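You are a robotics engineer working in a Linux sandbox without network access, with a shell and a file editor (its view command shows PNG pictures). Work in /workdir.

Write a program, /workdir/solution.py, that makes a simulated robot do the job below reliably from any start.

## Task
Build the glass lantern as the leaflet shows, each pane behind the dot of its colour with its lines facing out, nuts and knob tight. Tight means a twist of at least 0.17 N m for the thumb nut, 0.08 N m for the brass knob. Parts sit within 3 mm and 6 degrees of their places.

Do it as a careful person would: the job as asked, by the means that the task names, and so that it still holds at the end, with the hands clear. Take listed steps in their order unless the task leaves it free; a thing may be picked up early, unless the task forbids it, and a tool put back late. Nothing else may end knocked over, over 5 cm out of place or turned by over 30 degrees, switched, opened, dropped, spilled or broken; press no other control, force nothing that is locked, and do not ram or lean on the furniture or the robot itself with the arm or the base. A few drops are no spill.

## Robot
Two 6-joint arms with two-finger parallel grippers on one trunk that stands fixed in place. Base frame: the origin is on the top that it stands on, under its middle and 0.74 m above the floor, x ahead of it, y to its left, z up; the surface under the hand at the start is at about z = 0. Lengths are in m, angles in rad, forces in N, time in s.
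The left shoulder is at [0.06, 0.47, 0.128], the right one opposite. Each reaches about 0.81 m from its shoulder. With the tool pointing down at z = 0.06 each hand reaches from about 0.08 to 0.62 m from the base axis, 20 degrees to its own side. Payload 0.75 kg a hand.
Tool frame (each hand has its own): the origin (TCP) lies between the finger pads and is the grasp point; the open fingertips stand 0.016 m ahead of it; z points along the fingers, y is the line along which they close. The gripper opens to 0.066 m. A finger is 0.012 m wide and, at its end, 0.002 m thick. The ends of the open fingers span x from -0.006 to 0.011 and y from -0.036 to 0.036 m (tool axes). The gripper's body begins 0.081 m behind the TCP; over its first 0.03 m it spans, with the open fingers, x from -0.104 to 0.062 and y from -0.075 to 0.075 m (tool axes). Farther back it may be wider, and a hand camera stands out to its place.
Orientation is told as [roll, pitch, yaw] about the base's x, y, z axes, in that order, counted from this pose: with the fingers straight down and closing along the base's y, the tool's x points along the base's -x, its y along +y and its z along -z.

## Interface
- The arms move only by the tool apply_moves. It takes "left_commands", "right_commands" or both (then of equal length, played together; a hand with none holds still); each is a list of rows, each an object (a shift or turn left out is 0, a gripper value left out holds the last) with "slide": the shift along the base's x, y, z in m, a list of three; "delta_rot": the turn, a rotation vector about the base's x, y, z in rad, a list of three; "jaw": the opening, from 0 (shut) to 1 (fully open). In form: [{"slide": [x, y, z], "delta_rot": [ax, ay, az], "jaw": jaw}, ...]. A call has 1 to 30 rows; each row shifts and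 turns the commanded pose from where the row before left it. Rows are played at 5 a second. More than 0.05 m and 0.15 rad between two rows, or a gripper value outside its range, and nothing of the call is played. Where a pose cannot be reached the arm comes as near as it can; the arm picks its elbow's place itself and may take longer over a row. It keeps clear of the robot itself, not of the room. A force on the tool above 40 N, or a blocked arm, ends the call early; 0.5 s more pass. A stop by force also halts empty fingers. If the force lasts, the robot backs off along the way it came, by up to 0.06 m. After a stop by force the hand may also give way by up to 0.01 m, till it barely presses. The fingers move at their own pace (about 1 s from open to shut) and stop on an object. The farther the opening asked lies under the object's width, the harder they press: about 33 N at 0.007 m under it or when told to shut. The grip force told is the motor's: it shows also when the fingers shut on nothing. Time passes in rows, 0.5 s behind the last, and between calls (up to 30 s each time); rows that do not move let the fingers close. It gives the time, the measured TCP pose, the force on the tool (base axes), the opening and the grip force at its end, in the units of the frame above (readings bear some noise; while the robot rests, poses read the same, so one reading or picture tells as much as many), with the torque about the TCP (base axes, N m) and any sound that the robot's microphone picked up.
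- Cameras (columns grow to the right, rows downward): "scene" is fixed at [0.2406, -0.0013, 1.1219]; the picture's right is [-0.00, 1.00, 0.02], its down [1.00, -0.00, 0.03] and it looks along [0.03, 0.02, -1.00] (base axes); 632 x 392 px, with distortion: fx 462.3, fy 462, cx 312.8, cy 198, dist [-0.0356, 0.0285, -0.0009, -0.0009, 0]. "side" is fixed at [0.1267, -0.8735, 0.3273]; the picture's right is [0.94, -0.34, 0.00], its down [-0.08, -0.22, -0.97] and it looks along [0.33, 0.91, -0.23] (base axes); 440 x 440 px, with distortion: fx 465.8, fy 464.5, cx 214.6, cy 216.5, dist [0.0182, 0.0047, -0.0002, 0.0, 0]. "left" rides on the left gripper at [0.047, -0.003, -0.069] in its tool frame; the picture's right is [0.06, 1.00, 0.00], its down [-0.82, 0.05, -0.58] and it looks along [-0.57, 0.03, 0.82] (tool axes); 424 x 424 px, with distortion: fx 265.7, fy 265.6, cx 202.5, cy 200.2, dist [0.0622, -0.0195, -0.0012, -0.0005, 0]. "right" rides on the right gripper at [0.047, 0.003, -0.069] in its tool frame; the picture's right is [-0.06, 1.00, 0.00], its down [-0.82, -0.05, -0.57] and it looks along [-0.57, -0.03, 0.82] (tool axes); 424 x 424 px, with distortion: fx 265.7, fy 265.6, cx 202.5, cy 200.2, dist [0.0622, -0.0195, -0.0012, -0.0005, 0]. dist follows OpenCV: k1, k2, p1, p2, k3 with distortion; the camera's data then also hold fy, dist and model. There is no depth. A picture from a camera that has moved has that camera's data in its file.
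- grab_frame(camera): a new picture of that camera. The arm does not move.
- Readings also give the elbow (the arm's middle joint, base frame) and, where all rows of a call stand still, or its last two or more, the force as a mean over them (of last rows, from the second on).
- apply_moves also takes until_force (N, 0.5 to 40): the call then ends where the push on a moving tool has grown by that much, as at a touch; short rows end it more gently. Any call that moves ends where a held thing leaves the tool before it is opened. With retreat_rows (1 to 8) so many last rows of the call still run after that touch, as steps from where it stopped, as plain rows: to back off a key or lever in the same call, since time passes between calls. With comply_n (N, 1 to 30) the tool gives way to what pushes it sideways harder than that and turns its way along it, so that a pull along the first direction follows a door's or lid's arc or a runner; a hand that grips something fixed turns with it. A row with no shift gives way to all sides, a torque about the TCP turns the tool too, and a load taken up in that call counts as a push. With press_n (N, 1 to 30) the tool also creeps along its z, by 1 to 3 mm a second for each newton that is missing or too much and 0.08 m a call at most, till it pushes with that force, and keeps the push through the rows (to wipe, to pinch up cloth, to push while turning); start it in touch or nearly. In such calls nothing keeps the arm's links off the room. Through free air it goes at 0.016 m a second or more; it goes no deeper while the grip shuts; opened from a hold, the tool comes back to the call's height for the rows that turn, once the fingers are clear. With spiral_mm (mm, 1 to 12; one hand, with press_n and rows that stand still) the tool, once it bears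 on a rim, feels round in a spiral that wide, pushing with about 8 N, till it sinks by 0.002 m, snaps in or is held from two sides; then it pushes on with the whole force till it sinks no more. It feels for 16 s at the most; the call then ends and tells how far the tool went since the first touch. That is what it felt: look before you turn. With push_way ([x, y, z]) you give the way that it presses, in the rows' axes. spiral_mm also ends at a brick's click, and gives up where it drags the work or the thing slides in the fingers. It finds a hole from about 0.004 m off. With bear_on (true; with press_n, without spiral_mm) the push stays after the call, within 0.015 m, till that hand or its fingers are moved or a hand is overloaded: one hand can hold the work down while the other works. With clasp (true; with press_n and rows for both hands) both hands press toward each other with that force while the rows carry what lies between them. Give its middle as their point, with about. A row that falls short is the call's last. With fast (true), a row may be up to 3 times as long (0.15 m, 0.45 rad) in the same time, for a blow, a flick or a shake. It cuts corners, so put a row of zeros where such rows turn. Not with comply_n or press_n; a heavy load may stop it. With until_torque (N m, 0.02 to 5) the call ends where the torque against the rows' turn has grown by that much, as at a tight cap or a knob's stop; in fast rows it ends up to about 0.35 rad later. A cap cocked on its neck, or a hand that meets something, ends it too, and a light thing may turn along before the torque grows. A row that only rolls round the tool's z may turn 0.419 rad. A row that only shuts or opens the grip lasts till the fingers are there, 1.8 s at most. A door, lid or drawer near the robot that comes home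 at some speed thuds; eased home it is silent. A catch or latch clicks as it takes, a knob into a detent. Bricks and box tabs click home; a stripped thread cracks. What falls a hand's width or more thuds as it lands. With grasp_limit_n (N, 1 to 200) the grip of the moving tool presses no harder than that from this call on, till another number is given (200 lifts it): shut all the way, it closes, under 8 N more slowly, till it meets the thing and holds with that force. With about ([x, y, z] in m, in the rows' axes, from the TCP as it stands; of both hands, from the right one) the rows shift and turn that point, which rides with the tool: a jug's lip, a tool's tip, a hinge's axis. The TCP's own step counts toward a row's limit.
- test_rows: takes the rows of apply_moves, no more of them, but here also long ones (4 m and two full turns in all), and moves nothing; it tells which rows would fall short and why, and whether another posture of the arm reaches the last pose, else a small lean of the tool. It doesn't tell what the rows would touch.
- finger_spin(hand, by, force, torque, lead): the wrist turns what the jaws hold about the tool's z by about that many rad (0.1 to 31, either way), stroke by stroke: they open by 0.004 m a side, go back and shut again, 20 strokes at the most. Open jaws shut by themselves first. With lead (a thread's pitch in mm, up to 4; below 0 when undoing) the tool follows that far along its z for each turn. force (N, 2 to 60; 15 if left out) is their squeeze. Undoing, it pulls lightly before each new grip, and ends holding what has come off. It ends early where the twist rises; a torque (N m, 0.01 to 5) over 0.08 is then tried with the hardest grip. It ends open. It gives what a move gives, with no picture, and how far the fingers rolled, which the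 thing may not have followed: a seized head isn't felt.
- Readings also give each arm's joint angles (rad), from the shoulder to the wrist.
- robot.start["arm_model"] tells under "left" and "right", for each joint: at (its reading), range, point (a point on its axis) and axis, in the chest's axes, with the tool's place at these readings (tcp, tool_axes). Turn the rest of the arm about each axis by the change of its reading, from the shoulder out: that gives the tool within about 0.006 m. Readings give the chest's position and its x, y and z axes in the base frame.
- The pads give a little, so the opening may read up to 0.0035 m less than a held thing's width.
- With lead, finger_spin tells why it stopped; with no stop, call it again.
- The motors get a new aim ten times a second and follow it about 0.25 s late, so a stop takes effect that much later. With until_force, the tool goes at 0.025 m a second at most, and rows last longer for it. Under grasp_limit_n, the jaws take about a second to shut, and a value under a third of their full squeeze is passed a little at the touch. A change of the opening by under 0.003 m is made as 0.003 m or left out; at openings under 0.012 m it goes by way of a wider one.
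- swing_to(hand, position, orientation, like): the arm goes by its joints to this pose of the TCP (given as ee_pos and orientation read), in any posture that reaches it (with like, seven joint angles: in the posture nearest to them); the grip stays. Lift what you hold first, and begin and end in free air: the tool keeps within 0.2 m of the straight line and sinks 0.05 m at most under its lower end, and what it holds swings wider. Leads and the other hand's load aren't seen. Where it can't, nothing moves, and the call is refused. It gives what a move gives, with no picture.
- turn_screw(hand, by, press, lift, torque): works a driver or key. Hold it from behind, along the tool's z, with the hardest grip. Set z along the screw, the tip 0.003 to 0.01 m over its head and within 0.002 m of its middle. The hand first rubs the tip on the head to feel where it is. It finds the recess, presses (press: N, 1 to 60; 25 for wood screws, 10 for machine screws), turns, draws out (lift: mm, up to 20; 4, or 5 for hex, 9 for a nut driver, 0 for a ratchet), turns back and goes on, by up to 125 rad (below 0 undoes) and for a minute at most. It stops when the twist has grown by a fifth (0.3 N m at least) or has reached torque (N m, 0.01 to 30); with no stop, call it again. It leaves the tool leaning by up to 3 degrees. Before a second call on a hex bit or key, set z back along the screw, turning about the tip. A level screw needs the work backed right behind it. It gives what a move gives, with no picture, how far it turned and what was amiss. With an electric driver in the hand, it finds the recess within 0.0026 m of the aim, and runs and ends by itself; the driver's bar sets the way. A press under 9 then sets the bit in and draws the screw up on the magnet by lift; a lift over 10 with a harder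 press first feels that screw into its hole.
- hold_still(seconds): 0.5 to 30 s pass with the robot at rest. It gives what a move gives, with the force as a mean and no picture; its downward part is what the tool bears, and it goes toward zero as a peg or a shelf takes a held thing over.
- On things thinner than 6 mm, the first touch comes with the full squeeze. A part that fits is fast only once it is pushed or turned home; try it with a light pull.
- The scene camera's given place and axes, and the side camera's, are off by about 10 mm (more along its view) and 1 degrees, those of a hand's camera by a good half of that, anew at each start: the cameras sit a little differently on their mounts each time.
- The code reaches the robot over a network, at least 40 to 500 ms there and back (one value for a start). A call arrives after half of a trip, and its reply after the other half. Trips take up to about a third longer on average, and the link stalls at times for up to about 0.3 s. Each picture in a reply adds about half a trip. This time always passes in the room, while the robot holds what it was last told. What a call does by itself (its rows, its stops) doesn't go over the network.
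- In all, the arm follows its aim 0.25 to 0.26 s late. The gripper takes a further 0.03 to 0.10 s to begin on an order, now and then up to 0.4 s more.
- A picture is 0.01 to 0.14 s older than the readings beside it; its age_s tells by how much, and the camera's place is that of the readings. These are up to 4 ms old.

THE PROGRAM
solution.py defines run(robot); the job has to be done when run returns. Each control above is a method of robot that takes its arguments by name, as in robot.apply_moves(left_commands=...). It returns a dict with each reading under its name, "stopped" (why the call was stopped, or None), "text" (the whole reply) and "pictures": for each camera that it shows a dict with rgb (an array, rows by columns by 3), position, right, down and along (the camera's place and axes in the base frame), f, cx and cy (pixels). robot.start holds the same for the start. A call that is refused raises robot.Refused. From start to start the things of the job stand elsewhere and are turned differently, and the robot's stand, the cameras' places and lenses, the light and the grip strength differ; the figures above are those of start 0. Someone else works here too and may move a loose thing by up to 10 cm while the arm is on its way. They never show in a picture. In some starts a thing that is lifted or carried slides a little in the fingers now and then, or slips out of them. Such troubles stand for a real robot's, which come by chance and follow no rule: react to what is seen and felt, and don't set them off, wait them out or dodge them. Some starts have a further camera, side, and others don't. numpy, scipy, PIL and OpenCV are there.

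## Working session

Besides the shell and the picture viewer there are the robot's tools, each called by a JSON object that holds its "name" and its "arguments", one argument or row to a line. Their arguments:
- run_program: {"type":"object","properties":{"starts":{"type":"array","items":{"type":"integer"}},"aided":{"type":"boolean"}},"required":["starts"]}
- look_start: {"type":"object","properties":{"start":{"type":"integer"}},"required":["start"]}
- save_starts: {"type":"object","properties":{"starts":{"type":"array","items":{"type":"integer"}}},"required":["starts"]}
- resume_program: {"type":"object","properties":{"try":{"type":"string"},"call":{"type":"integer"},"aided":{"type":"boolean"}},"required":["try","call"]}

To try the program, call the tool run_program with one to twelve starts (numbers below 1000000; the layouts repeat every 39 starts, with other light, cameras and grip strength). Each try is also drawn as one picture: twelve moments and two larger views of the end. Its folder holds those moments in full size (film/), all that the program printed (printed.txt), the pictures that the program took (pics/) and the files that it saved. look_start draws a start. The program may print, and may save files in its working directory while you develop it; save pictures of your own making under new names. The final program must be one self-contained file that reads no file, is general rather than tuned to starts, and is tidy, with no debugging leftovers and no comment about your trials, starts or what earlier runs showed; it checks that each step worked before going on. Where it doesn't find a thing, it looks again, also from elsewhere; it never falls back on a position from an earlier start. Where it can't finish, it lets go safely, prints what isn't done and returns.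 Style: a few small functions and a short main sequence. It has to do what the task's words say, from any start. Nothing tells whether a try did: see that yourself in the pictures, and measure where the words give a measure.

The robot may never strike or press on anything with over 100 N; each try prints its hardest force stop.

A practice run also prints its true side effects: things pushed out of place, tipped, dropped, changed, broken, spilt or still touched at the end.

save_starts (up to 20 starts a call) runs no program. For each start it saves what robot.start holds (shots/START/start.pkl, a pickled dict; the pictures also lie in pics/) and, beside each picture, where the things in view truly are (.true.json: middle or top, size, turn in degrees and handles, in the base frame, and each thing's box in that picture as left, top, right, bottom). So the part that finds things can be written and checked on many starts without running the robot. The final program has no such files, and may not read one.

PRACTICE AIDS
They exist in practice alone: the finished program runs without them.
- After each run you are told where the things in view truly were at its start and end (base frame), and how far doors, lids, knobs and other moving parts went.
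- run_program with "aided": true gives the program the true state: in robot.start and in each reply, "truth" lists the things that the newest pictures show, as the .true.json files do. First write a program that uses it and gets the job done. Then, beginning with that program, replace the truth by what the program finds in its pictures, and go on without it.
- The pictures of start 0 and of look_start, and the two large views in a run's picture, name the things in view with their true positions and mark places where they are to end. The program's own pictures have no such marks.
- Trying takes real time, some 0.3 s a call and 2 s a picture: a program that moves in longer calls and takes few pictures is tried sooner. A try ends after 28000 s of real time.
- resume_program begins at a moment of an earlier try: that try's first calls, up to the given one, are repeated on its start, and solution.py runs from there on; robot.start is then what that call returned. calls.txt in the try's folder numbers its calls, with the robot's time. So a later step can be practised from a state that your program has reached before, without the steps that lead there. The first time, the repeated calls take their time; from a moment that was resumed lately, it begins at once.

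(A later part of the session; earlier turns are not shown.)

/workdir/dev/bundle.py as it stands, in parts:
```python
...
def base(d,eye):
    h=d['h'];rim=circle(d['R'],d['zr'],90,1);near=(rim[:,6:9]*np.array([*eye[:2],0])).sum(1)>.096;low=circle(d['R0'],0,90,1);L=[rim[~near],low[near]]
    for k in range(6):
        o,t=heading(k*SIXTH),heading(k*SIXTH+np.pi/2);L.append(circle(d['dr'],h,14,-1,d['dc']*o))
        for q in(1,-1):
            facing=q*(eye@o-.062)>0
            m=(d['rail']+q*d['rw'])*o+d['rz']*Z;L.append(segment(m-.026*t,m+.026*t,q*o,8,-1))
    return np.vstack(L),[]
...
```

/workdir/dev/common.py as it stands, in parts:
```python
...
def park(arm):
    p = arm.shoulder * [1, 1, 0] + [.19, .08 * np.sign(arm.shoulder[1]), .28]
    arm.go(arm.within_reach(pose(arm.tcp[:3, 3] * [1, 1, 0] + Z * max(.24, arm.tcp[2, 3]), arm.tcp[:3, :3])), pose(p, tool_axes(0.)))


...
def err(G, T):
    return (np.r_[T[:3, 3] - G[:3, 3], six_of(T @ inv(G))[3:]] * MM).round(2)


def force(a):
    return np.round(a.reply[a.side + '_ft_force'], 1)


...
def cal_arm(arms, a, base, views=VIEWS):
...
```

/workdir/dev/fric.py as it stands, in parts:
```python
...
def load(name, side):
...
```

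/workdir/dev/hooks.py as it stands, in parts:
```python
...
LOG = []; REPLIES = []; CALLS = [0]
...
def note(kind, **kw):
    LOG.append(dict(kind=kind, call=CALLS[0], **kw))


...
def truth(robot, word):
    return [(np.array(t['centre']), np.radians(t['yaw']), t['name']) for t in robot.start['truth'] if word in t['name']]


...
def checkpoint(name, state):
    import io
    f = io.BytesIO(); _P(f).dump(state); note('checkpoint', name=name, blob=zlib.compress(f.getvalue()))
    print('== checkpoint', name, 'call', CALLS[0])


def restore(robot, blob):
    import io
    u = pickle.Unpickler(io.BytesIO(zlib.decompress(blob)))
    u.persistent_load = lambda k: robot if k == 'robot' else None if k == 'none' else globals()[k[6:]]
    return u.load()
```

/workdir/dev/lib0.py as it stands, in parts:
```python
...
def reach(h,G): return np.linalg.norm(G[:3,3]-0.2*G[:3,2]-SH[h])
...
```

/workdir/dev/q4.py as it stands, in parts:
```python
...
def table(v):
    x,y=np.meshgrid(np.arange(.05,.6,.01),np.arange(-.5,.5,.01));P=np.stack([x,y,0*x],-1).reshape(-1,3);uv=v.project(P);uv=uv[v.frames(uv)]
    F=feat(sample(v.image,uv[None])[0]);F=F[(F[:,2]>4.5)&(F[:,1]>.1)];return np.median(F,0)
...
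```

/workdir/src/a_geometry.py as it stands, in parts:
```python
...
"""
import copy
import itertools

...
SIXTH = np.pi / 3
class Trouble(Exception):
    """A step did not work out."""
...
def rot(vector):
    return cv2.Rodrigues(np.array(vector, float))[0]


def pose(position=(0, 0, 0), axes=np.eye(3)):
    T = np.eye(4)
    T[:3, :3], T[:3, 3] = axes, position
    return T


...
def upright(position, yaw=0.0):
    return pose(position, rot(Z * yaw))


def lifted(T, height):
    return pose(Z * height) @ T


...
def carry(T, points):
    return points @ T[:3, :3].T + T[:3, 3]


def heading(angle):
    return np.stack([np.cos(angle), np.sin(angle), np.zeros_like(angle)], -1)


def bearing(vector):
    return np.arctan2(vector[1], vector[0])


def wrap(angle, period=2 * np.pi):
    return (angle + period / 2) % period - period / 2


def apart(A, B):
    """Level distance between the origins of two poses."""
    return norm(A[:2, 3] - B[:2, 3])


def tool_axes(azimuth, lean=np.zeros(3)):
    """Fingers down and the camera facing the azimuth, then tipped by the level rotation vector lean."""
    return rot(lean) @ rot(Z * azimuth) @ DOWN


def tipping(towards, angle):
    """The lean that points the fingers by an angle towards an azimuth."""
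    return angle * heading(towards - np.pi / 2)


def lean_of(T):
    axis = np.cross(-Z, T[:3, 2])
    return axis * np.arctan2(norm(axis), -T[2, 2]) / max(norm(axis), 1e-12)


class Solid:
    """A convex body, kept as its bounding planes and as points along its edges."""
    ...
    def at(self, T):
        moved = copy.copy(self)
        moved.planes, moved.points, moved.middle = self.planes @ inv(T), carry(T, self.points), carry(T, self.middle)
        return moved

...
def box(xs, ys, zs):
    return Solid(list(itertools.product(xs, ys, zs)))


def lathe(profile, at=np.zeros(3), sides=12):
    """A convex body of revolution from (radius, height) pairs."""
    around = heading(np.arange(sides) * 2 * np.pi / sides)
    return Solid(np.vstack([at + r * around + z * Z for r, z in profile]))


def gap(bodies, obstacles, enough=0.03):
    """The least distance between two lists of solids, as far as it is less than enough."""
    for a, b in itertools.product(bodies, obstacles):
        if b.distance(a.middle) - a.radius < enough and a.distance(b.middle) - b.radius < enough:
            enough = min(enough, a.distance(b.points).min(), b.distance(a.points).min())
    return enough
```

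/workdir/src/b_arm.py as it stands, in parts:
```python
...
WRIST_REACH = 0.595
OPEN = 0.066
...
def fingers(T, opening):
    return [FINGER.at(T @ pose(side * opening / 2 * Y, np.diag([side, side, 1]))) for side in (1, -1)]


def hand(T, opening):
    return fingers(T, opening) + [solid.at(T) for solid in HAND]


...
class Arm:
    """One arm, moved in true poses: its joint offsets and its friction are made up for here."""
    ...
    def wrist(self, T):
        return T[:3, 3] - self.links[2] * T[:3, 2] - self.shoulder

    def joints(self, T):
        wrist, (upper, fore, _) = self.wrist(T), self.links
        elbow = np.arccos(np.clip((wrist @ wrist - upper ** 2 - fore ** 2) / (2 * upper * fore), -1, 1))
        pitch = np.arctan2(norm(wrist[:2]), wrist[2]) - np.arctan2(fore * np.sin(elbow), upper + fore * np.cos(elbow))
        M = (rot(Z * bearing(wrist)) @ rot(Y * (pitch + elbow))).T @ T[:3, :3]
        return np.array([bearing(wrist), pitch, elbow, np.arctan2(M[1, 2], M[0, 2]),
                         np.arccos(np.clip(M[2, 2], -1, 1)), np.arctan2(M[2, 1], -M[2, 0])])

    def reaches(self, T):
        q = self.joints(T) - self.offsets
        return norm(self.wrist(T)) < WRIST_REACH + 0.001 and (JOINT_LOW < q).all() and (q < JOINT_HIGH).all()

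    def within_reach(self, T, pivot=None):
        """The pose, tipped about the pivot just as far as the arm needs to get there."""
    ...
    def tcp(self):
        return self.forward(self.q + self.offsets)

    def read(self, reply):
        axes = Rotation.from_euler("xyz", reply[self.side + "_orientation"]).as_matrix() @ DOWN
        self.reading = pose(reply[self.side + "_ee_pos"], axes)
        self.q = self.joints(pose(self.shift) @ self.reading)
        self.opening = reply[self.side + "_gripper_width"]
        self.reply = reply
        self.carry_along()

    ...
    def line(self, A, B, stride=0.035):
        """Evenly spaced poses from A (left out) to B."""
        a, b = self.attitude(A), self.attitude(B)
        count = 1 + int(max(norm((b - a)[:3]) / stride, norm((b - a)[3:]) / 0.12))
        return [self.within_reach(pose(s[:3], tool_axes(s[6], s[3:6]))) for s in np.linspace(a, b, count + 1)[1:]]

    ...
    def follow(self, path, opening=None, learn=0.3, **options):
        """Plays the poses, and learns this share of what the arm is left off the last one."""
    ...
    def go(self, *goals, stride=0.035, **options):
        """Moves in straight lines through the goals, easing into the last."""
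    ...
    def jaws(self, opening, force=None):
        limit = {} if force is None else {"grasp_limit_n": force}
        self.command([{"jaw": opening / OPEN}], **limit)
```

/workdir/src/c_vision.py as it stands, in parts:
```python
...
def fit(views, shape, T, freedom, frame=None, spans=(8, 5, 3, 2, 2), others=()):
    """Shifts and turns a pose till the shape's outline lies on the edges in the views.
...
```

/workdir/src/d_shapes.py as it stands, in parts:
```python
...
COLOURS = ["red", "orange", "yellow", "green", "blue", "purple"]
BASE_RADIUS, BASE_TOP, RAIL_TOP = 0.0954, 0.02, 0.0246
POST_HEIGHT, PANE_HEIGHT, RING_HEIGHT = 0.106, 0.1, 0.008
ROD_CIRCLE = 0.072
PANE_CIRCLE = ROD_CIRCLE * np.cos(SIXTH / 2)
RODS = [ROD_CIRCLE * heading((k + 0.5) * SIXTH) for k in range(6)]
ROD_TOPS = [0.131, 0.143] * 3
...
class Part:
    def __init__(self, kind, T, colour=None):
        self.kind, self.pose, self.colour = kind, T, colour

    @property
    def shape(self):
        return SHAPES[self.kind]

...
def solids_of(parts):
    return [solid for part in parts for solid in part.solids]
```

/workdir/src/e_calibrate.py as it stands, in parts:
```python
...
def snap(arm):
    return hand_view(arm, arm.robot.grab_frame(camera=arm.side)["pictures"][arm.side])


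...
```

```bash
cd /workdir && cat build.sh py dev/hooks.py dev/common.py dev/xlib.py dev/x5.py dev/x6.py dev/x3.py dev/mk.py dev/lab.py tools.py
```

```text
#!/bin/bash
# usage: build.sh [dev files...]   (no argument: the final program)
cd /workdir; cat src/*.py "$@" > solution.py; python3 -m py_compile solution.py && wc -l solution.py
#!/bin/bash
cd /workdir; rm -f tmp/m1.png; PYTHONPATH=$PYTHONPATH:/workdir python3 "$@"


# ================================================================ DEV
import pickle, base64, traceback, time, copy, zlib
np.set_printoptions(precision=4, suppress=True, linewidth=170)
LOG = []; REPLIES = []; CALLS = [0]
MM = np.array([1e3, 1e3, 1e3, 57.3, 57.3, 57.3])


class Proxy:
    def __init__(s, robot):
        s._r = robot; s.start = robot.start; s.Refused = robot.Refused

    def __getattr__(s, name):
        if name.startswith('__'): raise AttributeError(name)
        f = getattr(s._r, name)

        def call(**kw):
            r = f(**kw); CALLS[0] += 1
            q = dict(r); q['pictures'] = {k: dict(p, rgb=cv2.imencode('.png', p['rgb'])[1]) for k, p in (r.get('pictures') or {}).items()}
            REPLIES.append((CALLS[0], name, kw, q))
            if r.get('stopped'): print('  [%d] STOP' % CALLS[0], name, r['stopped'])
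            return r
        return call


def note(kind, **kw):
    LOG.append(dict(kind=kind, call=CALLS[0], **kw))


def dump(robot):
    pickle.dump(dict(log=LOG, replies=REPLIES, start=dict(robot.start)), open('log.pkl', 'wb'))


def truth(robot, word):
    return [(np.array(t['centre']), np.radians(t['yaw']), t['name']) for t in robot.start['truth'] if word in t['name']]


class _P(pickle.Pickler):
    def persistent_id(s, o):
        if isinstance(o, Proxy): return 'robot'
        if isinstance(o, type) and o.__name__ in ('Arm', 'Part', 'View', 'Bench', 'Solid', 'Shape') and globals().get(o.__name__) is o: return 'class ' + o.__name__
        if isinstance(o, np.ndarray) and o.size > 20000: return 'none'
        return None


def checkpoint(name, state):
    import io
    f = io.BytesIO(); _P(f).dump(state); note('checkpoint', name=name, blob=zlib.compress(f.getvalue()))
    print('== checkpoint', name, 'call', CALLS[0])


def restore(robot, blob):
    import io
    u = pickle.Unpickler(io.BytesIO(zlib.decompress(blob)))
    u.persistent_load = lambda k: robot if k == 'robot' else None if k == 'none' else globals()[k[6:]]
    return u.load()


def coarse_shift(view, shape, T, rad=45):
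    points, uv, n, change = outline_in(view, shape, T)
    G = cv2.GaussianBlur(view.image.max(2), (0, 0), 1.5)
    gx, gy = cv2.Sobel(G, cv2.CV_32F, 1, 0), cv2.Sobel(G, cv2.CV_32F, 0, 1); m = np.hypot(gx, gy) + 40
    gx, gy = np.pad(gx / m, rad), np.pad(gy / m, rad); S = np.zeros((2 * rad + 1,) * 2)
    for (x, y), nn, sg in zip(uv.round().astype(int), n, change):
        d = gx[y:y + 2 * rad + 1, x:x + 2 * rad + 1] * nn[0] + gy[y:y + 2 * rad + 1, x:x + 2 * rad + 1] * nn[1]
        S += d * sg if sg else .5 * np.abs(d)
    y, x = np.unravel_index(S.argmax(), S.shape); c = uv.mean(0); a, b = view.rays(np.array([c, c + [x - rad, y - rad]]))
    return turned_about(T, view.pose[:3, 3], np.cross(a / norm(a), b / norm(b)))


def park(arm):
    p = arm.shoulder * [1, 1, 0] + [.19, .08 * np.sign(arm.shoulder[1]), .28]
    arm.go(arm.within_reach(pose(arm.tcp[:3, 3] * [1, 1, 0] + Z * max(.24, arm.tcp[2, 3]), arm.tcp[:3, :3])), pose(p, tool_axes(0.)))


def shot(arm, tag, **kw):
    v = snap(arm); note('view', tag=tag, side=arm.side, q=arm.q, pose=v.pose, tcp=arm.tcp, opening=arm.opening, **kw); return v


def err(G, T):
    return (np.r_[T[:3, 3] - G[:3, 3], six_of(T @ inv(G))[3:]] * MM).round(2)


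def force(a):
    return np.round(a.reply[a.side + '_ft_force'], 1)


VIEWS = [(0, 0, .3, .30), (0, 0, .6, .36), (1.4, 0, .3, .28), (-1.4, 0, .3, .28), (0, 0, 0, .25), (2.6, 0, .6, .28), (.7, 1.2, .45, .27), (-.7, -1.2, .45, .27)]


def cal_arm(arms, a, base, views=VIEWS):
    out = []
    for az, tw, lean, d in views:
        t = base.pose[:3, 3] + Z * .02; r = a.radial(t)
        G = viewpoint(a, t, r + az, tipping(r + tw, lean), d)
        if G[2, 3] < .175: G = a.within_reach(lifted(G, .175 - G[2, 3]))
        if not a.reaches(G): print('skip', az, tw, lean); continue
        a.go(G); v = shot(a, 'base')
        T = coarse_shift(v, base.shape, base.pose)
        T, share, H = fit([v], base.shape, T, [.02] * 3 + [.1] * 3)
        out.append('%.2f/%.1f' % (share, norm(six_of(inv(base.pose) @ T)[:3]) * 1e3))
        if share > .5: record_sighting(a, v, T, H); calibrate(arms, base)
    print(a.side, *out)


def run(robot):
    robot = Proxy(robot)
    try: main(robot)
    except Exception: traceback.print_exc(file=__import__('sys').stdout)
    dump(robot)


def grasp(part, height, az, lean=0., offset=np.zeros(3)):
    return pose(carry(part.pose, Z * height + offset), tool_axes(az, tipping(az, lean)))


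def trav(a, G, z=.26, **kw):
    up = lambda T: a.within_reach(lifted(T, max(0, z - T[2, 3])))
    a.go(up(a.tcp), up(G), G, **kw)


def refit(a, part, parts, tag, freedom, frame=None, spans=(8, 5, 3, 2, 2), v=None):
    v = v or shot(a, tag); others = solids_of([p for p in parts if p is not part])
    T, share, H = fit([v], part.shape, part.pose, freedom, frame, spans, others)
    note('fit', tag=tag, what=part.kind, T0=part.pose, T=T, view=[e for e in LOG if e['kind'] == 'view'][-1], parts=[(p.kind, p.pose) for p in parts if p is not part])
    print('  fit', tag, part.kind, '%.2f' % share, err(part.pose, T)); part.pose = T
    if part is a.held: a.grip = inv(a.tcp) @ T
    return v


FLAT = [.005, .005, .003, 1e-5, 1e-5, 1e-5]; FLATY = FLAT[:5] + [.1]


def xpick(a, part, parts, G, width, f=20, lift=.05, yaw=False):
    grip = inv(G) @ part.pose
    trav(a, lifted(G, .05), opening=min(OPEN, width + .024))
    refit(a, part, parts, 'hover', FLATY if yaw else FLAT, spans=(16, 10, 6, 3, 2))
    G = part.pose @ inv(grip); a.go(G); refit(a, part, parts, 'around', FLATY if yaw else FLAT)
    G = part.pose @ inv(grip); print('  at grasp', err(G, a.tcp))
    if norm((a.tcp - G)[:3, 3]) > .0015: a.go(G); print('  at grasp', err(G, a.tcp))
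    a.jaws(0, f); print('  shut', a.opening, a.reply[a.side + '_finger_force'])
    a.held, a.grip = part, inv(a.tcp) @ part.pose; a.grip[1, 3] = 0 if part.kind != 'ring' else a.grip[1, 3]
    a.go(lifted(a.tcp, lift)); refit(a, part, parts, 'held', [.002, .001, .002, .02, .05, .05 if yaw else 1e-5], a.tcp)


def xhover(a, base, parts, seat, h, yaw=False):
    part = a.held; goal = lambda h: lifted(base.pose @ seat, h) @ inv(a.grip)
    trav(a, goal(h))
    v = refit(a, base, parts, 'over', [.002, .002, 1e-5, 1e-5, 1e-5, .01], spans=(4, 3, 2, 2))
    refit(a, part, parts, 'held2', [.001, .0005, .001, .01, .02, .02 if yaw else 1e-5], a.tcp, spans=(5, 3, 2, 2), v=v)
    print('  hover', err(lifted(base.pose @ seat, h), part.pose))
    return goal


def xrelease(a, width):
    part = a.held; a.held = None; a.jaws(min(OPEN, width + .016)); a.go(a.within_reach(lifted(a.tcp, .04)))




def main(robot):
    arms, parts = restore(robot, BLOB); L, R = arms; a = L
    tip = pose([0, 0, .09])
    for G in (pose([.25, .07, .24], tool_axes(-.6)), a.within_reach(pose([.27, -.04, .24], tool_axes(-1.1)))):
        trav(a, lifted(G, .01), z=.26)
        for mode in ('rows', 'creep'):
            A = []; B = []
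            for i in range(8):
                a.go(a.within_reach(lifted(G, .008)), G, stride=.004, learn=.4); snap(a); T = a.tcp; A.append(err(G @ tip, T @ tip)[:3])
                if mode == 'rows': a.follow([lifted(T, -h) for h in (.002, .004, .006)], learn=0)
                else:
                    a.command([{}] * 3, press_n=5, push_way=[0, 0, -1])
                snap(a); B.append(err(T @ tip, a.tcp @ tip)[:3])
                if mode == 'creep': a.aim = a.aim + a.q - (a.joints(T) - a.offsets)
            print(mode, 'approach', np.array(A).T.round(1).tolist()); print(mode, 'descent', np.array(B).T.round(1).tolist())


def main(robot):
    arms = L, R = Arm(robot, 'left'), Arm(robot, 'right')
    for a in arms: park(a)
    c, yaw, _ = truth(robot, 'base')[0]
    base = Part('base', upright(c * [1, 1, 0], yaw - np.pi / 2)); B0 = base.pose
    for a in arms:
        cal_arm(arms, a, base)
        t = base.pose[:3, 3]; r = a.radial(t)
        for z, back, az, lean in ((.4, .1, 0, .2), (.33, .05, 3, .3), (.17, -.03, 0, .1), (.1, 0, 0, 0), (.1, 0, 2.1, 0), (.08, 0, -2.1, 0), (.1, .03, 0, .3), (.17, .0, 3, 0), (.17, .0, 1.5, 0), (.17, .0, -1.5, 0)):
            az = r + az; az += wrap(bearing(base.pose[:3, 0]) + np.pi / 2 - az, SIXTH) if z < .15 else 0
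            G = a.within_reach(pose(t + Z * z - back * heading(r), tool_axes(az, tipping(r, lean))))
            if not a.reaches(G) or gap(hand(G, OPEN), base.solids) < .006: print('skip', z); continue
            up = lambda T: a.within_reach(lifted(T, max(0, .18 - T[2, 3])))
            a.go(up(a.tcp), up(G), G); v = shot(a, 'base')
            T, share, H = fit([v], base.shape, base.pose, [.005] * 3 + [.01] * 3); print(z, '%.2f' % share, err(base.pose, T))
        a.go(up(a.tcp)); park(a)
    note('cal', cal=[(a.offsets, a.mount, a.bracket) for a in arms], base=base.pose)


def main(robot):
    arms = L, R = Arm(robot, 'left'), Arm(robot, 'right')
    for a in arms: park(a)
    c, yaw, _ = truth(robot, 'base')[0]
    base = Part('base', upright(c * [1, 1, 0], yaw - np.pi / 2)); B0 = base.pose
    for a in arms:
        cal_arm(arms, a, base)
        if a is L: park(a)
    checkpoint('cal', (arms, base))
    a = R; goal = np.array([.21, -.035, 0])
    way = goal - base.pose[:3, 3]; way /= norm(way)
    rod = max(carry(base.pose, np.array(RODS)), key=lambda p: p @ way)
    G = pose(rod + Z * .068, tool_axes(a.radial(rod)))
    a.go(a.within_reach(lifted(G, .11)), opening=.04)
    for h in (.1, .05, 0.):
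        H = a.within_reach(lifted(G, h)); a.go(H); shot(a, 'down'); print('down', h, err(H, a.tcp))
        for i in range(3):
            a.go(H); e = err(H, a.tcp); shot(a, 'settle'); print('   ', e, err(H, a.tcp))
    a.jaws(0); print('opening', a.opening, a.reply['right_finger_force'], force(a)); bias = a.bias
    end = goal + way * ROD_CIRCLE + Z * .068
    for i in range(25):
        d = (end - a.tcp[:3, 3]) * [1, 1, 0]
        if norm(d) < .005: break
        p = a.tcp[:3, 3] * [1, 1, 0] + Z * .068 + d * min(1, .025 / norm(d))
        H = pose(p, tool_axes(a.radial(rod))); a.go(H, stride=.008)
        print(i, (a.tcp[:3, 3] * 1e3).round(), err(H, a.tcp), force(a), ((a.bias - bias) * 1e3).round())
    shot(a, 'dragged'); robot.grab_frame(camera='scene')
    H = a.tcp; a.bias = bias; a.follow([H], pressing=True); print('relaxed', err(H, a.tcp), force(a))
    a.jaws(.04); print('opened', err(H, a.tcp), force(a))
    a.go(a.within_reach(lifted(a.tcp, .12))); shot(a, 'after'); park(a)
"usage: mk.py RUN checkpoint  -> writes tmp/blob.py"
import sys,pickle,base64
G=pickle.load(open('runs/%s/log.pkl'%sys.argv[1],'rb'))
e=[e for e in G['log'] if e['kind']=='checkpoint' and e['name']==sys.argv[2]][-1]
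open('tmp/blob.py','w').write('\n\nBLOB=base64.b64decode(%r); CALLS[0]=%d\n'%(base64.b64encode(e['blob']),e['call']));print('resume at call',e['call'])
import pickle, glob, numpy as np, cv2, sys
import solution as s
from solution import *
from tools import *
np.set_printoptions(precision=4, suppress=True, linewidth=170)
MM = np.array([1e3, 1e3, 1e3, 57.3, 57.3, 57.3])
class Run:
    def __init__(r, d):
        G = pickle.load(open(glob.glob(f'runs/{d}*/log.pkl')[0] if not d.endswith('.pkl') else d, 'rb')) if 'start' not in d else pickle.load(open(f'runs/{d}/log.pkl','rb'))
        r.log = G['log']; r.start = G['start']; r.replies = {n: (name, kw, q) for n, name, kw, q in G['replies']}
    def picture(r, call):
        p = dict(list(r.replies[call][2]['pictures'].values())[0]); p['rgb'] = cv2.imdecode(p['rgb'], 1); return p
    def notes(r, kind, **kw): return [e for e in r.log if e['kind'] == kind and all(e.get(k) == v for k, v in kw.items())]
def canvas(v, sc=2, gamma=.7):
    return cv2.resize((255 * (v.image[..., ::-1].clip(0,255) / 255.) ** gamma).astype(np.uint8), None, fx=sc, fy=sc, interpolation=cv2.INTER_CUBIC)
def dots(im, uv, sc=2, col=(0, 255, 0), r=.9):
    for p in uv:
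        if np.all(np.abs(p) < 2000): cv2.circle(im, tuple(int(x) for x in ((p + .5) * sc - .5) * 16), int(16*r), col, -1, cv2.LINE_AA, 4)
    return im
def overlay(v, shape, T, sc=2, im=None, col=(0,255,0)):
    return dots(canvas(v, sc) if im is None else im, outline_in(v, shape, T)[1], sc, col)
def zoom(v, centre, half, size=400, gamma=.7, marks=()):
    c = v.project(np.array(centre)); k = size / (2 * half)
    A = np.array([[k, 0, size / 2 - k * c[0]], [0, k, size / 2 - k * c[1]]])
    im = cv2.warpAffine((255 * (v.image[..., ::-1].clip(0,255) / 255.) ** gamma).astype(np.uint8), A, (size, size), flags=cv2.INTER_CUBIC)
    for uv, col in zip(marks, [(0,255,0),(255,0,255),(255,255,0)]):
        for p in uv @ A[:, :2].T + A[:, 2]:
            if np.all(np.abs(p) < 2000): cv2.circle(im, tuple(int(x) for x in p * 16), 18, col, -1, cv2.LINE_AA, 4)
    return im
def Vw(r,e):
    v=View(r.picture(e['call']));v.pose=e['pose'];v.blinds=fingers(e['tcp'],e['opening']);return v
def showfits(r,F,size=300,cols=5,out='tmp/m1.png',half=None):
    ims=[];labs=[]
    for f in F:
        v=Vw(r,f['view']);p=Part(f['what'],f['T']);o=solids_of([Part(*x) for x in f['parts']]);uv=outline_in(v,p.shape,p.pose,o)[1]
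        al=outline_in(v,p.shape,p.pose)[1] if len(uv)<3 else uv
        lo,hi=(al.min(0),al.max(0)) if len(al) else (np.zeros(2),np.ones(2)*424);c=(lo+hi)/2;P=v.pose[:3,3]+v.rays(c[None])[0]*.1
        ims.append(zoom(v,P,half or max((hi-lo).max()*.62,25),size,marks=[uv]));labs.append('%d %s %s'%(f['call'],f['tag'],f['what']))
    montage(ims,out,cols,labels=labs)
import cv2, numpy as np, glob, json, pickle
def montage(files, out, cols=3, scale=1.0, crop=None, labels=None):
    ims=[]
    for i,f in enumerate(files):
        im=cv2.imread(f) if isinstance(f,str) else f.copy()
        if crop: im=im[crop[1]:crop[3],crop[0]:crop[2]]
        if scale!=1: im=cv2.resize(im,None,fx=scale,fy=scale,interpolation=cv2.INTER_CUBIC if scale>1 else cv2.INTER_AREA)
        im=np.ascontiguousarray(im)
        lab=labels[i] if labels else (f.split('/')[-1] if isinstance(f,str) else str(i))
        cv2.putText(im,str(lab),(3,14),0,0.5,(0,0,0),3); cv2.putText(im,str(lab),(3,14),0,0.5,(0,255,255),1)
        ims.append(im)
    h=max(i.shape[0] for i in ims); w=max(i.shape[1] for i in ims)
    rows=(len(ims)+cols-1)//cols
    M=np.zeros((rows*h,cols*w,3),np.uint8)
    for k,im in enumerate(ims):
        r,c=divmod(k,cols); M[r*h:r*h+im.shape[0],c*w:c*w+im.shape[1]]=im
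    cv2.imwrite(out,M)
def plot(series, out, w=900,h=420, cols=2):
    """series: list of (title, [(x,y),...])"""
    ims=[]
    C=[(255,0,0),(0,0,255),(0,150,0),(0,140,255),(200,0,200),(0,0,0),(150,150,0)]
    for title,S in series:
        im=np.full((h,w,3),255,np.uint8)
        X=np.concatenate([np.asarray(s[0],float) for s in S]);Y=np.concatenate([np.asarray(s[1],float) for s in S])
        x0,x1,y0,y1=X.min(),X.max()+1e-9,Y.min(),Y.max()+1e-9
        fx=lambda x:(50+(np.asarray(x)-x0)/(x1-x0)*(w-70)).astype(int); fy=lambda y:(h-25-(np.asarray(y)-y0)/(y1-y0)*(h-50)).astype(int)
        def ticks(a,b):
            s=10**np.floor(np.log10((b-a)/5)); s*=min(k for k in(1,2,5,10) if (b-a)/(s*k)<=10)
            return np.arange(np.ceil(a/s),np.floor(b/s)+1)*s
        for t in ticks(x0,x1): cv2.line(im,(int(fx(t)),20),(int(fx(t)),h-20),(225,225,225)); cv2.putText(im,'%g'%round(t,6),(int(fx(t))-10,h-6),0,0.4,(0,0,0))
        for t in ticks(y0,y1): cv2.line(im,(45,int(fy(t))),(w-15,int(fy(t))),(225,225,225)); cv2.putText(im,'%g'%round(t,6),(2,int(fy(t))+4),0,0.4,(0,0,0))
        for k,s in enumerate(S):
            P=np.c_[fx(s[0]),fy(s[1])].astype(np.int32)
            if len(s)<3: cv2.polylines(im,[P],False,C[k%7],1,cv2.LINE_AA)
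            for p in P: cv2.circle(im,(int(p[0]),int(p[1])),2,C[k%7],-1)
        cv2.putText(im,title,(60,14),0,0.5,(0,0,0)); ims.append(im)
    montage(ims,out,cols,labels=[' ']*len(ims))
```

View /workdir/start0/pics/000_scene.png

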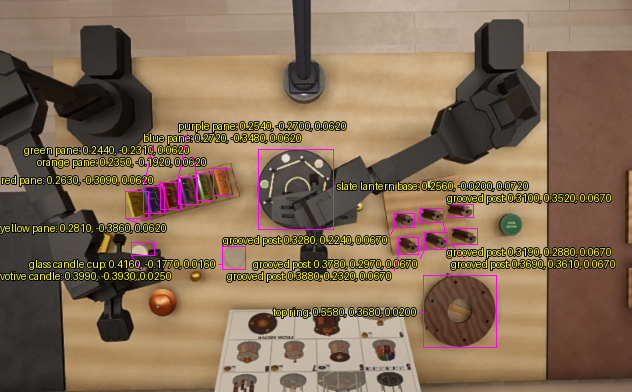

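View /workdir/start0/pics/000_side.png

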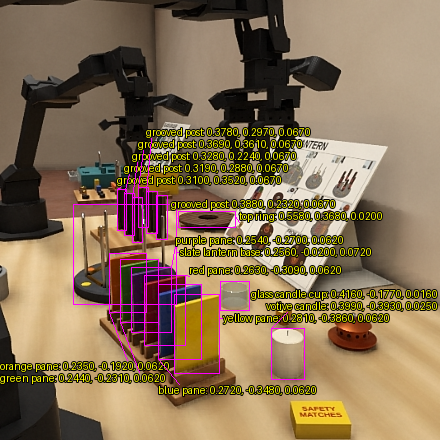

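```bash
cd /workdir && cat > src/f_bench.py <<'EOF'


# ---------------------------------------------------------------- the bench

class Bench:
    """The arms, and all that is known to stand on the table."""

    def __init__(self, robot):
        self.robot = robot
        self.arms = [Arm(robot, "left"), Arm(robot, "right")]
        self.base = None
        self.parts = []
        self.fixtures = [lathe([(0.046, 0), (0.046, 0.05)]), lathe([(0.022, 0), (0.022, 0.6)])]
        self.fixtures += [lathe([(0.105, 0), (0.105, 0.1)], arm.shoulder * [1, 1, 0]) for arm in self.arms]

    def obstacles(self, *without):
        return self.fixtures + solids_of(part for part in self.parts if part not in without)

    def loose(self, kind):
        return [part for part in self.parts if part.kind == kind and not part.seated]

    def seated(self, kind):
        return [part for part in self.parts if part.kind == kind and part.seated]

    def shift_base(self, T):
        change = T @ inv(self.base.pose)
        for part in self.parts:
            if part.seated:
                part.pose = change @ part.pose


def load_of(arm, T, opening):
    """The hand and what it holds, at a pose."""
    held = [solid.at(T @ arm.grip) for solid in arm.held.shape.solids] if arm.held else []
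    return hand(T, opening) + held


def park_pose(arm):
    return pose(arm.shoulder * [1, 1.17, 0] + [0.19, 0, 0.28], tool_axes(0.0))


def route(bench, arm, goal):
    """Corners of a way to the goal that rises, crosses over everything and comes down."""
    obstacles, start, ways = bench.obstacles(arm.held), arm.tcp, []
    for pull, height in itertools.product((0, 0.25, 0.5), (0.1, 0.15, 0.19, 0.23, 0.27, 0.31)):
        corners = [arm.within_reach(lifted(T, max(0, height - T[2, 3]))) for T in (start, goal)]
        if pull:
            middle = arm.line(*corners)
            middle = middle[len(middle) // 2]
            corners.insert(1, pose(pull * (park_pose(arm) - middle)[:3, 3] * [1, 1, 0]) @ middle)
        path = [T for pair in zip(corners, corners[1:]) for T in arm.line(*pair)]
        room = 0.03
        for T in path:
            room = gap(load_of(arm, T, OPEN), obstacles, room) if arm.reaches(T) else -1
            if room < 0:
                break
        ways.append((room, corners))
        if room > 0.022:
            break
    room, corners = max(ways, key=lambda way: round(way[0] / 0.003))
    if room < 0:
        raise Trouble("no free way for the %s arm" % arm.side)
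    return corners + [goal]


def travel(bench, arm, goal, **options):
    for other in bench.arms:
        if other is not arm and apart(other.tcp, park_pose(other)) > 0.05:
            other.go(*route(bench, other, park_pose(other)))
    arm.go(*route(bench, arm, goal), **options)
EOF
cat > src/h_handle.py <<'EOF'


# ---------------------------------------------------------------- taking and setting down

Handling = collections.namedtuple("Handling", "width spare height force turns play")
HANDLING = {
    "cup": Handling(0.05, 0.006, 0.041, 20, 0, 0.001),
    "candle": Handling(0.04, 0.012, 0.054, 20, 0, 0.001),
    "post": Handling(0.024, 0.014, 0.1, 26, 1, 0.0008),
    "pane": Handling(0.006, 0.012, 0.096, 26, 1, 0.0005),
    "ring": Handling(0.0613, 0.0047, 0.014, 33, 6, 0.0008),
    "nut": Handling(0.025, 0.014, 0.019, 20, 0, 0.0008),
    "cap": Handling(0.052, 0.014, 0.032, 26, 0, 0.0008),
    "knob": Handling(0.025, 0.014, 0.024, 20, 0, 0.0008),
}
Plan = collections.namedtuple("Plan", "arm hold seat")
FIXED = 1e-5


def holds(part):
    """Tool poses in the part's frame by which it can be taken, each with how awkward it is."""
    height = HANDLING[part.kind].height * Z
    if part.kind == "ring":
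        return [(0, pose(0.0574 * heading(k * SIXTH) + height, tool_axes(k * SIXTH + side * np.pi / 2)))
                for k in range(6) for side in (1, -1)]
    azimuths = np.arange(0, 2 * np.pi, np.pi if part.kind == "pane" else np.pi / 12)
    leans = (0, 0.12, 0.24, 0.36, 0.48) if part.kind in ("post", "pane") else (0,)
    return [(abs(lean - 0.12 * (len(leans) > 1)), pose(height, tool_axes(azimuth, tipping(azimuth, lean))))
            for azimuth in azimuths for lean in leans]


def strain(arm, T, rise):
    """How hard it is for an arm to bring its tool straight down to a pose from a height above it."""
    top = lifted(T, rise)
    excess = norm(arm.wrist(top)) - WRIST_REACH
    if excess > 0.02 or not arm.reaches(T) or not arm.reaches(arm.within_reach(top)):
        return np.inf
    twist = np.abs(arm.joints(T)[[3, 5]] - arm.offsets[[3, 5]])
    return 20 * max(0, excess + 0.012) + 0.02 * twist.sum() + 2 * max(0, twist[1] - 2.6)


def crowding(bench, part, T, opening):
    room = gap(hand(T, opening), bench.obstacles(part), 0.015)
    return np.inf if room < 0.001 else 40 * (0.015 - room)


def plan(bench, part, seats, rise, arms=None):
    """The easiest way for one arm to take a part and to set it on one of the seats, or None."""
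    handling, options, best, known = HANDLING[part.kind], [], (np.inf, None), {}
    for arm, (index, (awkward, hold)) in itertools.product(arms or bench.arms, enumerate(holds(part))):
        cost = awkward + strain(arm, part.pose @ hold, 0.03)
        if cost < np.inf:
            options += [(cost + strain(arm, seat @ hold, rise), index, Plan(arm, hold, seat)) for seat in seats]
    for cost, index, way in sorted(options, key=lambda option: option[0]):
        if cost >= best[0]:
            break
        if index not in known:
            known[index] = crowding(bench, part, part.pose @ way.hold, min(OPEN, handling.width + 0.022))
        if cost + known[index] < best[0]:
            cost += known[index] + crowding(bench, part, way.seat @ way.hold, handling.width + handling.spare)
            best = min(best, (cost, way), key=lambda option: option[0])
    return best[1]


def refit(bench, view, part, freedom, frame=None, spans=(8, 5, 3, 2, 2)):
    others = solids_of(other for other in bench.parts if other is not part)
    return fit([view], part.shape, part.pose, freedom, frame, spans, others)[:2]


def see_standing(bench, view, part, error=0.005):
    """Corrects the pose of a part that stands upright; gives the share of its outline that was found."""
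    turn = 20 * error if HANDLING[part.kind].turns else FIXED
    spans = (16, 10, 6, 3, 2) if error > 0.003 else (8, 5, 3, 2, 2)
    part.pose, share = refit(bench, view, part, [error, error, 0.003, FIXED, FIXED, turn], spans=spans)
    return share


def see_held(bench, view, arm, error=0.002):
    """Corrects the pose of the part in the fingers; gives the share of its outline that was found."""
    part = arm.held
    turn = 25 * error if part.kind in ("post", "ring") else 3 * error if part.kind == "pane" else FIXED
    frame = pose(arm.tcp[:3, 3], part.pose[:3, :3] @ rot(Z * bearing(arm.grip[1, :3])))
    part.pose, share = refit(bench, view, part, [error / 2, error, error, 15 * error, 6 * error, turn], frame)
    arm.grip = inv(arm.tcp) @ part.pose
    return share


def see_base(bench, view):
    T, share = refit(bench, view, bench.base, [0.002, 0.002, 0.001, FIXED, FIXED, 0.01], spans=(5, 3, 2, 2))
    bench.shift_base(T)
    return share


def take(bench, part, way):
    """Grips a part, lifts it clear and measures how it sits in the fingers."""
    arm, handling = way.arm, HANDLING[part.kind]
    travel(bench, arm, arm.within_reach(lifted(part.pose @ way.hold, 0.05)), opening=min(OPEN, handling.width + 0.022))
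    see_standing(bench, snap(arm), part)
    for height in (0.022, 0, 0, 0):
        arm.go(arm.within_reach(lifted(part.pose @ way.hold, height)), stride=0.01, learn=0.5)
        see_standing(bench, snap(arm), part, 0.002)
        if norm((part.pose @ way.hold - arm.tcp)[:3, 3]) < 0.002:
            break
    arm.jaws(0, handling.force)
    if abs(arm.opening - handling.width + 0.0015) > 0.004:
        raise Trouble("the fingers missed the " + part.kind)
    arm.held, arm.grip = part, inv(arm.tcp) @ part.pose
    arm.grip[1, 3] = inv(way.hold)[1, 3]
    start = arm.tcp
    arm.go(arm.within_reach(lifted(start, 0.03)), arm.within_reach(lifted(start, 0.06)), stride=0.012)
    see_held(bench, snap(arm), arm)


def carrying(arm, seat, height, entry):
    """The tool pose that has the held part over its seat, tipped about the mouth of its guide if out of reach."""
    return arm.within_reach(lifted(seat, height) @ inv(arm.grip), carry(seat, min(height, entry) * Z + max(0, entry - height) * Z))


def offset_of(part, seat):
    """Where a part's origin is in the frame of its seat, and how far it is turned."""
    local = inv(seat) @ part.pose
    turns = HANDLING[part.kind].turns
    return local[:3, 3], wrap(bearing(local[:3, 0]), 2 * np.pi / turns) if turns else 0.0


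LEVER = {"pane": 0.029, "ring": ROD_CIRCLE, "post": 0.015}
PROBES = [np.zeros(3)] * 2 + [r * heading(a) for r in (1, 2) for a in np.array([1, 3, 0, 2, 0.5, 2.5, 1.5, 3.5]) * np.pi / 2]


def line_up(bench, arm, locate, entry, probe):
    """Brings the held part just over the mouth of its guide, till the picture shows it there."""
    part, play = arm.held, HANDLING[arm.held.kind].play
    for attempt in range(12):
        seat = locate(None) @ pose(probe)
        arm.go(carrying(arm, seat, entry + 0.012, entry), carrying(arm, seat, entry + 0.004, entry), stride=0.004, learn=0.45)
        view = snap(arm)
        see_held(bench, view, arm, 0.001)
        seat = locate(view) @ pose(probe)
        shift, turn = offset_of(part, seat)
        miss = norm(shift[:2] * ([0.6, 1] if part.kind == "pane" else 1)) + 0.5 * abs(turn) * LEVER.get(part.kind, 0)
        if miss < play * (1 + attempt / 8):
            break
    return seat


def sink(arm, depth, stride=0.002):
    """Lowers the tool from where it is, with no sideways correction."""
    start = arm.tcp
    steps = np.linspace(0, depth, 2 + int(depth / stride))[1:]
    if not arm.follow([lifted(start, -step) for step in steps], learn=0):
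        raise Trouble(arm.reply["stopped"])


def insert(bench, arm, locate, entry):
    """Finds the mouth of the guide with the held part, and lowers the part to its seat."""
    part = arm.held
    travel(bench, arm, carrying(arm, locate(None), entry + 0.025, entry))
    view = snap(arm)
    see_held(bench, view, arm)
    locate(view)
    for probe in PROBES:
        seat = line_up(bench, arm, locate, entry, probe * HANDLING[part.kind].play * 1.4)
        sink(arm, offset_of(part, seat)[0][2] - entry + 0.009)
        see_held(bench, snap(arm), arm, 0.001)
        if offset_of(part, seat)[0][2] < entry - 0.0035:
            break
    else:
        raise Trouble("the %s does not go in" % part.kind)
    seat = locate(None)
    for extra in (0.002, 0.006, 0.012):
        height = offset_of(part, seat)[0][2]
        arm.follow([carrying(arm, seat, h, entry) for h in np.linspace(height - 0.003, -extra, 4 + int(abs(height) / 0.005))], learn=0)
        see_held(bench, snap(arm), arm, 0.001)
        if offset_of(part, seat)[0][2] < 0.0015:
            return


def let_go(arm):
    handling = HANDLING[arm.held.kind]
    arm.held = None
    arm.jaws(handling.width + handling.spare)
    start = arm.tcp
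    arm.go(arm.within_reach(lifted(start, 0.02)), arm.within_reach(lifted(start, 0.045)), stride=0.012)
EOF
python3 - <<'EOF'
import re
p='src/a_geometry.py'; s=open(p).read(); s=s.replace("import copy\n","import collections\nimport copy\n",1); open(p,'w').write(s)
p='src/d_shapes.py'; s=open(p).read()
s=s.replace("        self.kind, self.pose, self.colour = kind, T, colour\n","        self.kind, self.pose, self.colour = kind, T, colour\n        self.seated = kind == \"base\"\n")
open(p,'w').write(s)
EOF
cat shots/7/pics/000_scene.true.json | head -c 2500
```

```text
{"time_s": 0.0, "things": [{"name": "slate lantern base", "centre": [0.198, -0.024, 0.072], "size": [0.19, 0.19, 0.143], "yaw": -84.0, "tilt": 0, "foot_top_z": [0.0, 0.143], "box": [277, 145, 327, 204]}, {"name": "grooved post", "centre": [0.219, 0.276, 0.067], "size": [0.024, 0.024, 0.106], "yaw": 29.0, "tilt": 0, "foot_top_z": [0.014, 0.12], "box": [377, 138, 390, 155]}, {"name": "grooved post", "centre": [0.25, 0.219, 0.067], "size": [0.024, 0.024, 0.106], "yaw": 29.0, "tilt": 0, "foot_top_z": [0.014, 0.12], "box": [366, 152, 379, 168]}, {"name": "grooved post", "centre": [0.281, 0.162, 0.067], "size": [0.024, 0.024, 0.106], "yaw": 29.0, "tilt": 0, "foot_top_z": [0.014, 0.12], "box": [356, 167, 368, 182]}, {"name": "grooved post", "centre": [0.272, 0.305, 0.067], "size": [0.024, 0.024, 0.106], "yaw": 29.0, "tilt": 0, "foot_top_z": [0.014, 0.12], "box": [390, 148, 405, 164]}, {"name": "grooved post", "centre": [0.303, 0.248, 0.067], "size": [0.024, 0.024, 0.106], "yaw": 29.0, "tilt": 0, "foot_top_z": [0.014, 0.12], "box": [379, 163, 393, 177]}, {"name": "grooved post", "centre": [0.334, 0.191, 0.067], "size": [0.024, 0.024, 0.106], "yaw": 29.0, "tilt": 0, "foot_top_z": [0.014, 0.12], "box": [370, 177, 382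, 191]}, {"name": "red pane", "centre": [0.211, -0.326, 0.062], "size": [0.058, 0.006, 0.1], "yaw": -166.0, "tilt": 0, "foot_top_z": [0.012, 0.112], "box": [213, 201, 231, 220]}, {"name": "orange pane", "centre": [0.181, -0.21, 0.062], "size": [0.058, 0.006, 0.1], "yaw": -166.0, "tilt": 0, "foot_top_z": [0.012, 0.112], "box": [243, 179, 258, 200]}, {"name": "yellow pane", "centre": [0.23, -0.404, 0.062], "size": [0.058, 0.006, 0.1], "yaw": -166.0, "tilt": 0, "foot_top_z": [0.012, 0.112], "box": [192, 216, 212, 233]}, {"name": "green pane", "centre": [0.191, -0.248, 0.062], "size": [0.058, 0.006, 0.1], "yaw": -166.0, "tilt": 0, "foot_top_z": [0.012, 0.112], "box": [233, 186, 249, 206]}, {"name": "blue pane", "centre": [0.221, -0.365, 0.062], "size": [0.058, 0.006, 0.1], "yaw": -166.0, "tilt": 0, "foot_top_z": [0.012, 0.112], "box": [203, 208, 222, 227]}, {"name": "purple pane", "centre": [0.201, -0.287, 0.062], "size": [0.058, 0.006, 0.1], "yaw": -166.0, "tilt": 0, "foot_top_z": [0.012, 0.112], "box": [223, 194, 240, 213]}, {"name": "glass candle cup", "centre": [0.432, 0.037, 0.016], "size": [0.05, 0.05, 0.032], "yaw": 122.0, "tilt": 0, "foot_top_z": [0.0, 0.032], "box": [337, 222, 353, 237]}, {"name": "votive candle", "centre": [0.599, -0.449, 0.025], "
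```

View /workdir/shots/7/pics/000_scene.png

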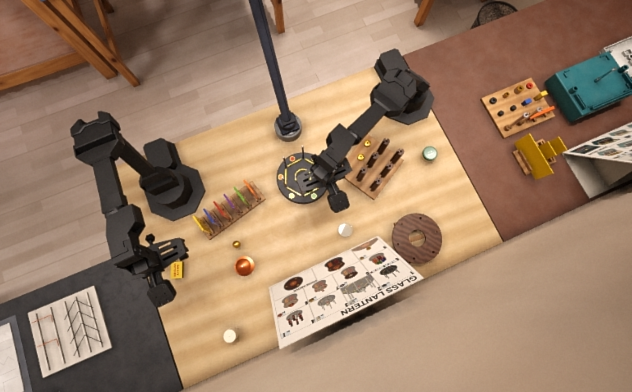

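```bash
cd /workdir && cat > dev/trace.py <<'EOF'


import sys as _sys
_snap, _refit, _line_up, _plan, _sink = snap, refit, line_up, plan, sink


def snap(arm):
    v = _snap(arm); note('view', tag=_sys._getframe(1).f_code.co_name, side=arm.side, q=arm.q, pose=v.pose, tcp=arm.tcp, opening=arm.opening); v.entry = LOG[-1]
    return v


def refit(bench, view, part, freedom, frame=None, spans=(8, 5, 3, 2, 2)):
    T, share = _refit(bench, view, part, freedom, frame, spans); tag = _sys._getframe(1).f_code.co_name[4:] + '/' + _sys._getframe(2).f_code.co_name
    note('fit', tag=tag, what=part.kind, T0=part.pose, T=T, share=share, view=view.entry, parts=[(p.kind, p.pose) for p in bench.parts if p is not part])
    print('  %d fit %s %s %.2f' % (CALLS[0], tag, part.kind, share), *err(part.pose, T).round(1))
    return T, share


def line_up(bench, arm, locate, entry, probe):
    seat = _line_up(bench, arm, locate, entry, probe); s, t = offset_of(arm.held, seat)
    print('  %d LINED probe' % CALLS[0], (probe * 1e3).round(1), 'off', ((s - Z * entry) * 1e3).round(2), 'turn %.1f' % np.degrees(t), 'tilt', err(seat, arm.held.pose)[3:5], force(arm))
    return seat


def plan(bench, part, seats, rise, arms=None):
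    t = time.time(); w = _plan(bench, part, seats, rise, arms)
    if w: print('%d PLAN %s %s %s lean %.2f q5 %.2f -> %.2f  (%.1fs)' % (CALLS[0], part.kind, part.colour or '', w.arm.side, norm(lean_of(w.hold)), w.arm.joints(part.pose @ w.hold)[5], w.arm.joints(w.seat @ w.hold)[5], time.time() - t))
    else: print('no plan', part.kind)
    return w
EOF
cat > dev/y1.py <<'EOF'


def aided_bench(robot):
    b = Bench(robot)
    c, yaw, _ = truth(robot, 'base')[0]
    b.base = Part('base', upright(c * [1, 1, 0], yaw - np.pi / 2)); b.parts.append(b.base)
    for c, yaw, n in truth(robot, 'post'): b.parts.append(Part('post', upright(c - Z * .053, yaw + np.pi)))
    for c, yaw, n in truth(robot, 'pane'): b.parts.append(Part('pane', upright(c - Z * .05, yaw + np.pi), n.split()[0]))
    for c, yaw, n in truth(robot, 'cup'): b.parts.append(Part('cup', upright(c * [1, 1, 0])))
    for c, yaw, n in truth(robot, 'votive'): b.parts.append(Part('candle', upright(c * [1, 1, 0])))
    for c, yaw, n in truth(robot, 'top ring'): b.parts.append(Part('ring', upright(c - Z * .004, yaw - np.pi / 2)))
    b.fixtures += [box((.70, .9), (-1, 1), (0, 1)), Solid([(x, y, z) for x, z in ((.49, 0), (.7, 0), (.62, .21)) for y in (-.25, .2)])]
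    return b


def on_base(bench, local):
    def locate(view):
        if view: see_base(bench, view)
        return bench.base.pose @ local
    return locate


def put(bench, part, local, entry):
    seats = [bench.base.pose @ local @ upright(np.zeros(3), a) for a in np.arange(0, 2 * np.pi - .01, 2 * np.pi / (HANDLING[part.kind].turns or 24))]
    way = plan(bench, part, seats, entry + .012)
    take(bench, part, way)
    locate = on_base(bench, inv(bench.base.pose) @ way.seat)
    insert(bench, way.arm, locate, entry)
    s, t = offset_of(part, locate(None)); print('  down', (s * 1e3).round(1), '%.1f' % np.degrees(t), force(way.arm))
    let_go(way.arm); part.seated = True; part.pose = locate(None)
    v = snap(way.arm); see_base(bench, v); see_standing(bench, v, part, .002)
    s, t = offset_of(part, locate(None)); print('RESULT', part.kind, (s * 1e3).round(1), '%.1f' % np.degrees(t))


def main(robot):
    if 'BLOB' in globals():
        bench = restore(robot, BLOB); bench.robot = robot
        for a in bench.arms: a.robot = robot
    else:
        bench = aided_bench(robot)
        for a in bench.arms: park(a)
        for a in bench.arms:
            cal_arm(bench.arms, a, bench.base); park(a)
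        checkpoint('cal', bench)
    for part in bench.loose('cup'): put(bench, part, pose(Z * .02), .005)
    for part in bench.loose('candle'): put(bench, part, pose(Z * .0255), .0265)
    checkpoint('candle', bench)
    for part in bench.loose('post'):
        k = len(bench.seated('post'))
        put(bench, part, upright(RODS[k] + Z * BASE_TOP, (k + 3.5) * SIXTH), ROD_TOPS[k] - BASE_TOP)
    checkpoint('posts', bench)
    for part in bench.loose('pane'):
        k = COLOURS.index(part.colour)
        put(bench, part, upright(PANE_CIRCLE * heading(k * SIXTH) + Z * RAIL_TOP, k * SIXTH - np.pi / 2), BASE_TOP + POST_HEIGHT - RAIL_TOP)
    checkpoint('panes', bench)
    for part in bench.loose('ring'): put(bench, part, pose(Z * .126), .017)
    checkpoint('ring', bench)
    for a in bench.arms: travel(bench, a, park_pose(a))
EOF
./build.sh dev/hooks.py dev/common.py dev/trace.py dev/y1.py
cat > tmp/a.py <<'EOF'
from dev.lab import *
import time
st=pickle.load(open('shots/7/start.pkl','rb'))
import json
st['truth']=json.load(open('shots/7/pics/000_scene.true.json'))['things']
class R: start=st
b=s.aided_bench(R)
for part in b.loose('cup')+b.loose('candle'):
    local=pose(Z*.02); seats=[b.base.pose@local@upright(np.zeros(3),a) for a in np.arange(0,6.28,2*np.pi/24)]
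    w=s.plan(b,part,seats,.03)
    t=time.time(); w.arm.q=w.arm.joints(park_pose(w.arm)); r=route(b,w.arm,lifted(part.pose@w.hold,.05)); print([x[:3,3].round(2) for x in r],time.time()-t)
for k,part in enumerate(b.loose('post')):
    w=s.plan(b,part,[b.base.pose@upright(RODS[k]+Z*BASE_TOP,(k+3.5)*SIXTH)],ROD_TOPS[k]-BASE_TOP+.012)
    part.pose=w.seat
for part in b.loose('pane'):
    k = COLOURS.index(part.colour)
    w=s.plan(b,part,[b.base.pose@upright(PANE_CIRCLE * heading(k * SIXTH) + Z * RAIL_TOP, k * SIXTH - np.pi / 2)],.1014+.012)
    if w: part.pose=w.seat
for part in b.loose('ring'):
    w=s.plan(b,part,[b.base.pose@upright(Z*.126,k*SIXTH) for k in range(6)],.029)
EOF
./py tmp/a.py
```

```text
1045 solution.py
0 PLAN cup  left lean 0.00 q5 -0.08 -> 1.21  (0.6s)
[array([0.25, 0.55, 0.28]), array([0.43, 0.04, 0.1 ]), array([0.43, 0.04, 0.09])] 0.012670040130615234
0 PLAN candle  right lean 0.00 q5 -1.01 -> 0.12  (0.4s)
[array([ 0.25, -0.55,  0.28]), array([ 0.6 , -0.45,  0.23]), array([ 0.6 , -0.45,  0.1 ])] 0.034417152404785156
0 PLAN post  left lean 0.24 q5 -2.59 -> 0.05  (0.0s)
0 PLAN post  left lean 0.48 q5 -1.93 -> 0.22  (0.0s)
0 PLAN post  left lean 0.36 q5 -0.98 -> 0.01  (0.0s)
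0 PLAN post  left lean 0.12 q5 0.47 -> -0.24  (0.0s)
0 PLAN post  left lean 0.12 q5 0.37 -> -1.46  (0.0s)
0 PLAN post  left lean 0.12 q5 2.43 -> -0.52  (0.0s)
0 PLAN pane red right lean 0.00 q5 0.52 -> -0.28  (0.0s)
0 PLAN pane orange right lean 0.00 q5 0.89 -> -1.43  (0.0s)
0 PLAN pane yellow right lean 0.00 q5 0.13 -> -2.61  (0.0s)
0 PLAN pane green right lean 0.00 q5 -2.35 -> -0.52  (0.0s)
0 PLAN pane blue right lean 0.12 q5 0.40 -> 1.72  (0.0s)
0 PLAN pane purple right lean 0.12 q5 0.78 -> 0.79  (0.0s)
0 PLAN ring  left lean 0.00 q5 -0.75 -> 0.28  (0.0s)
```

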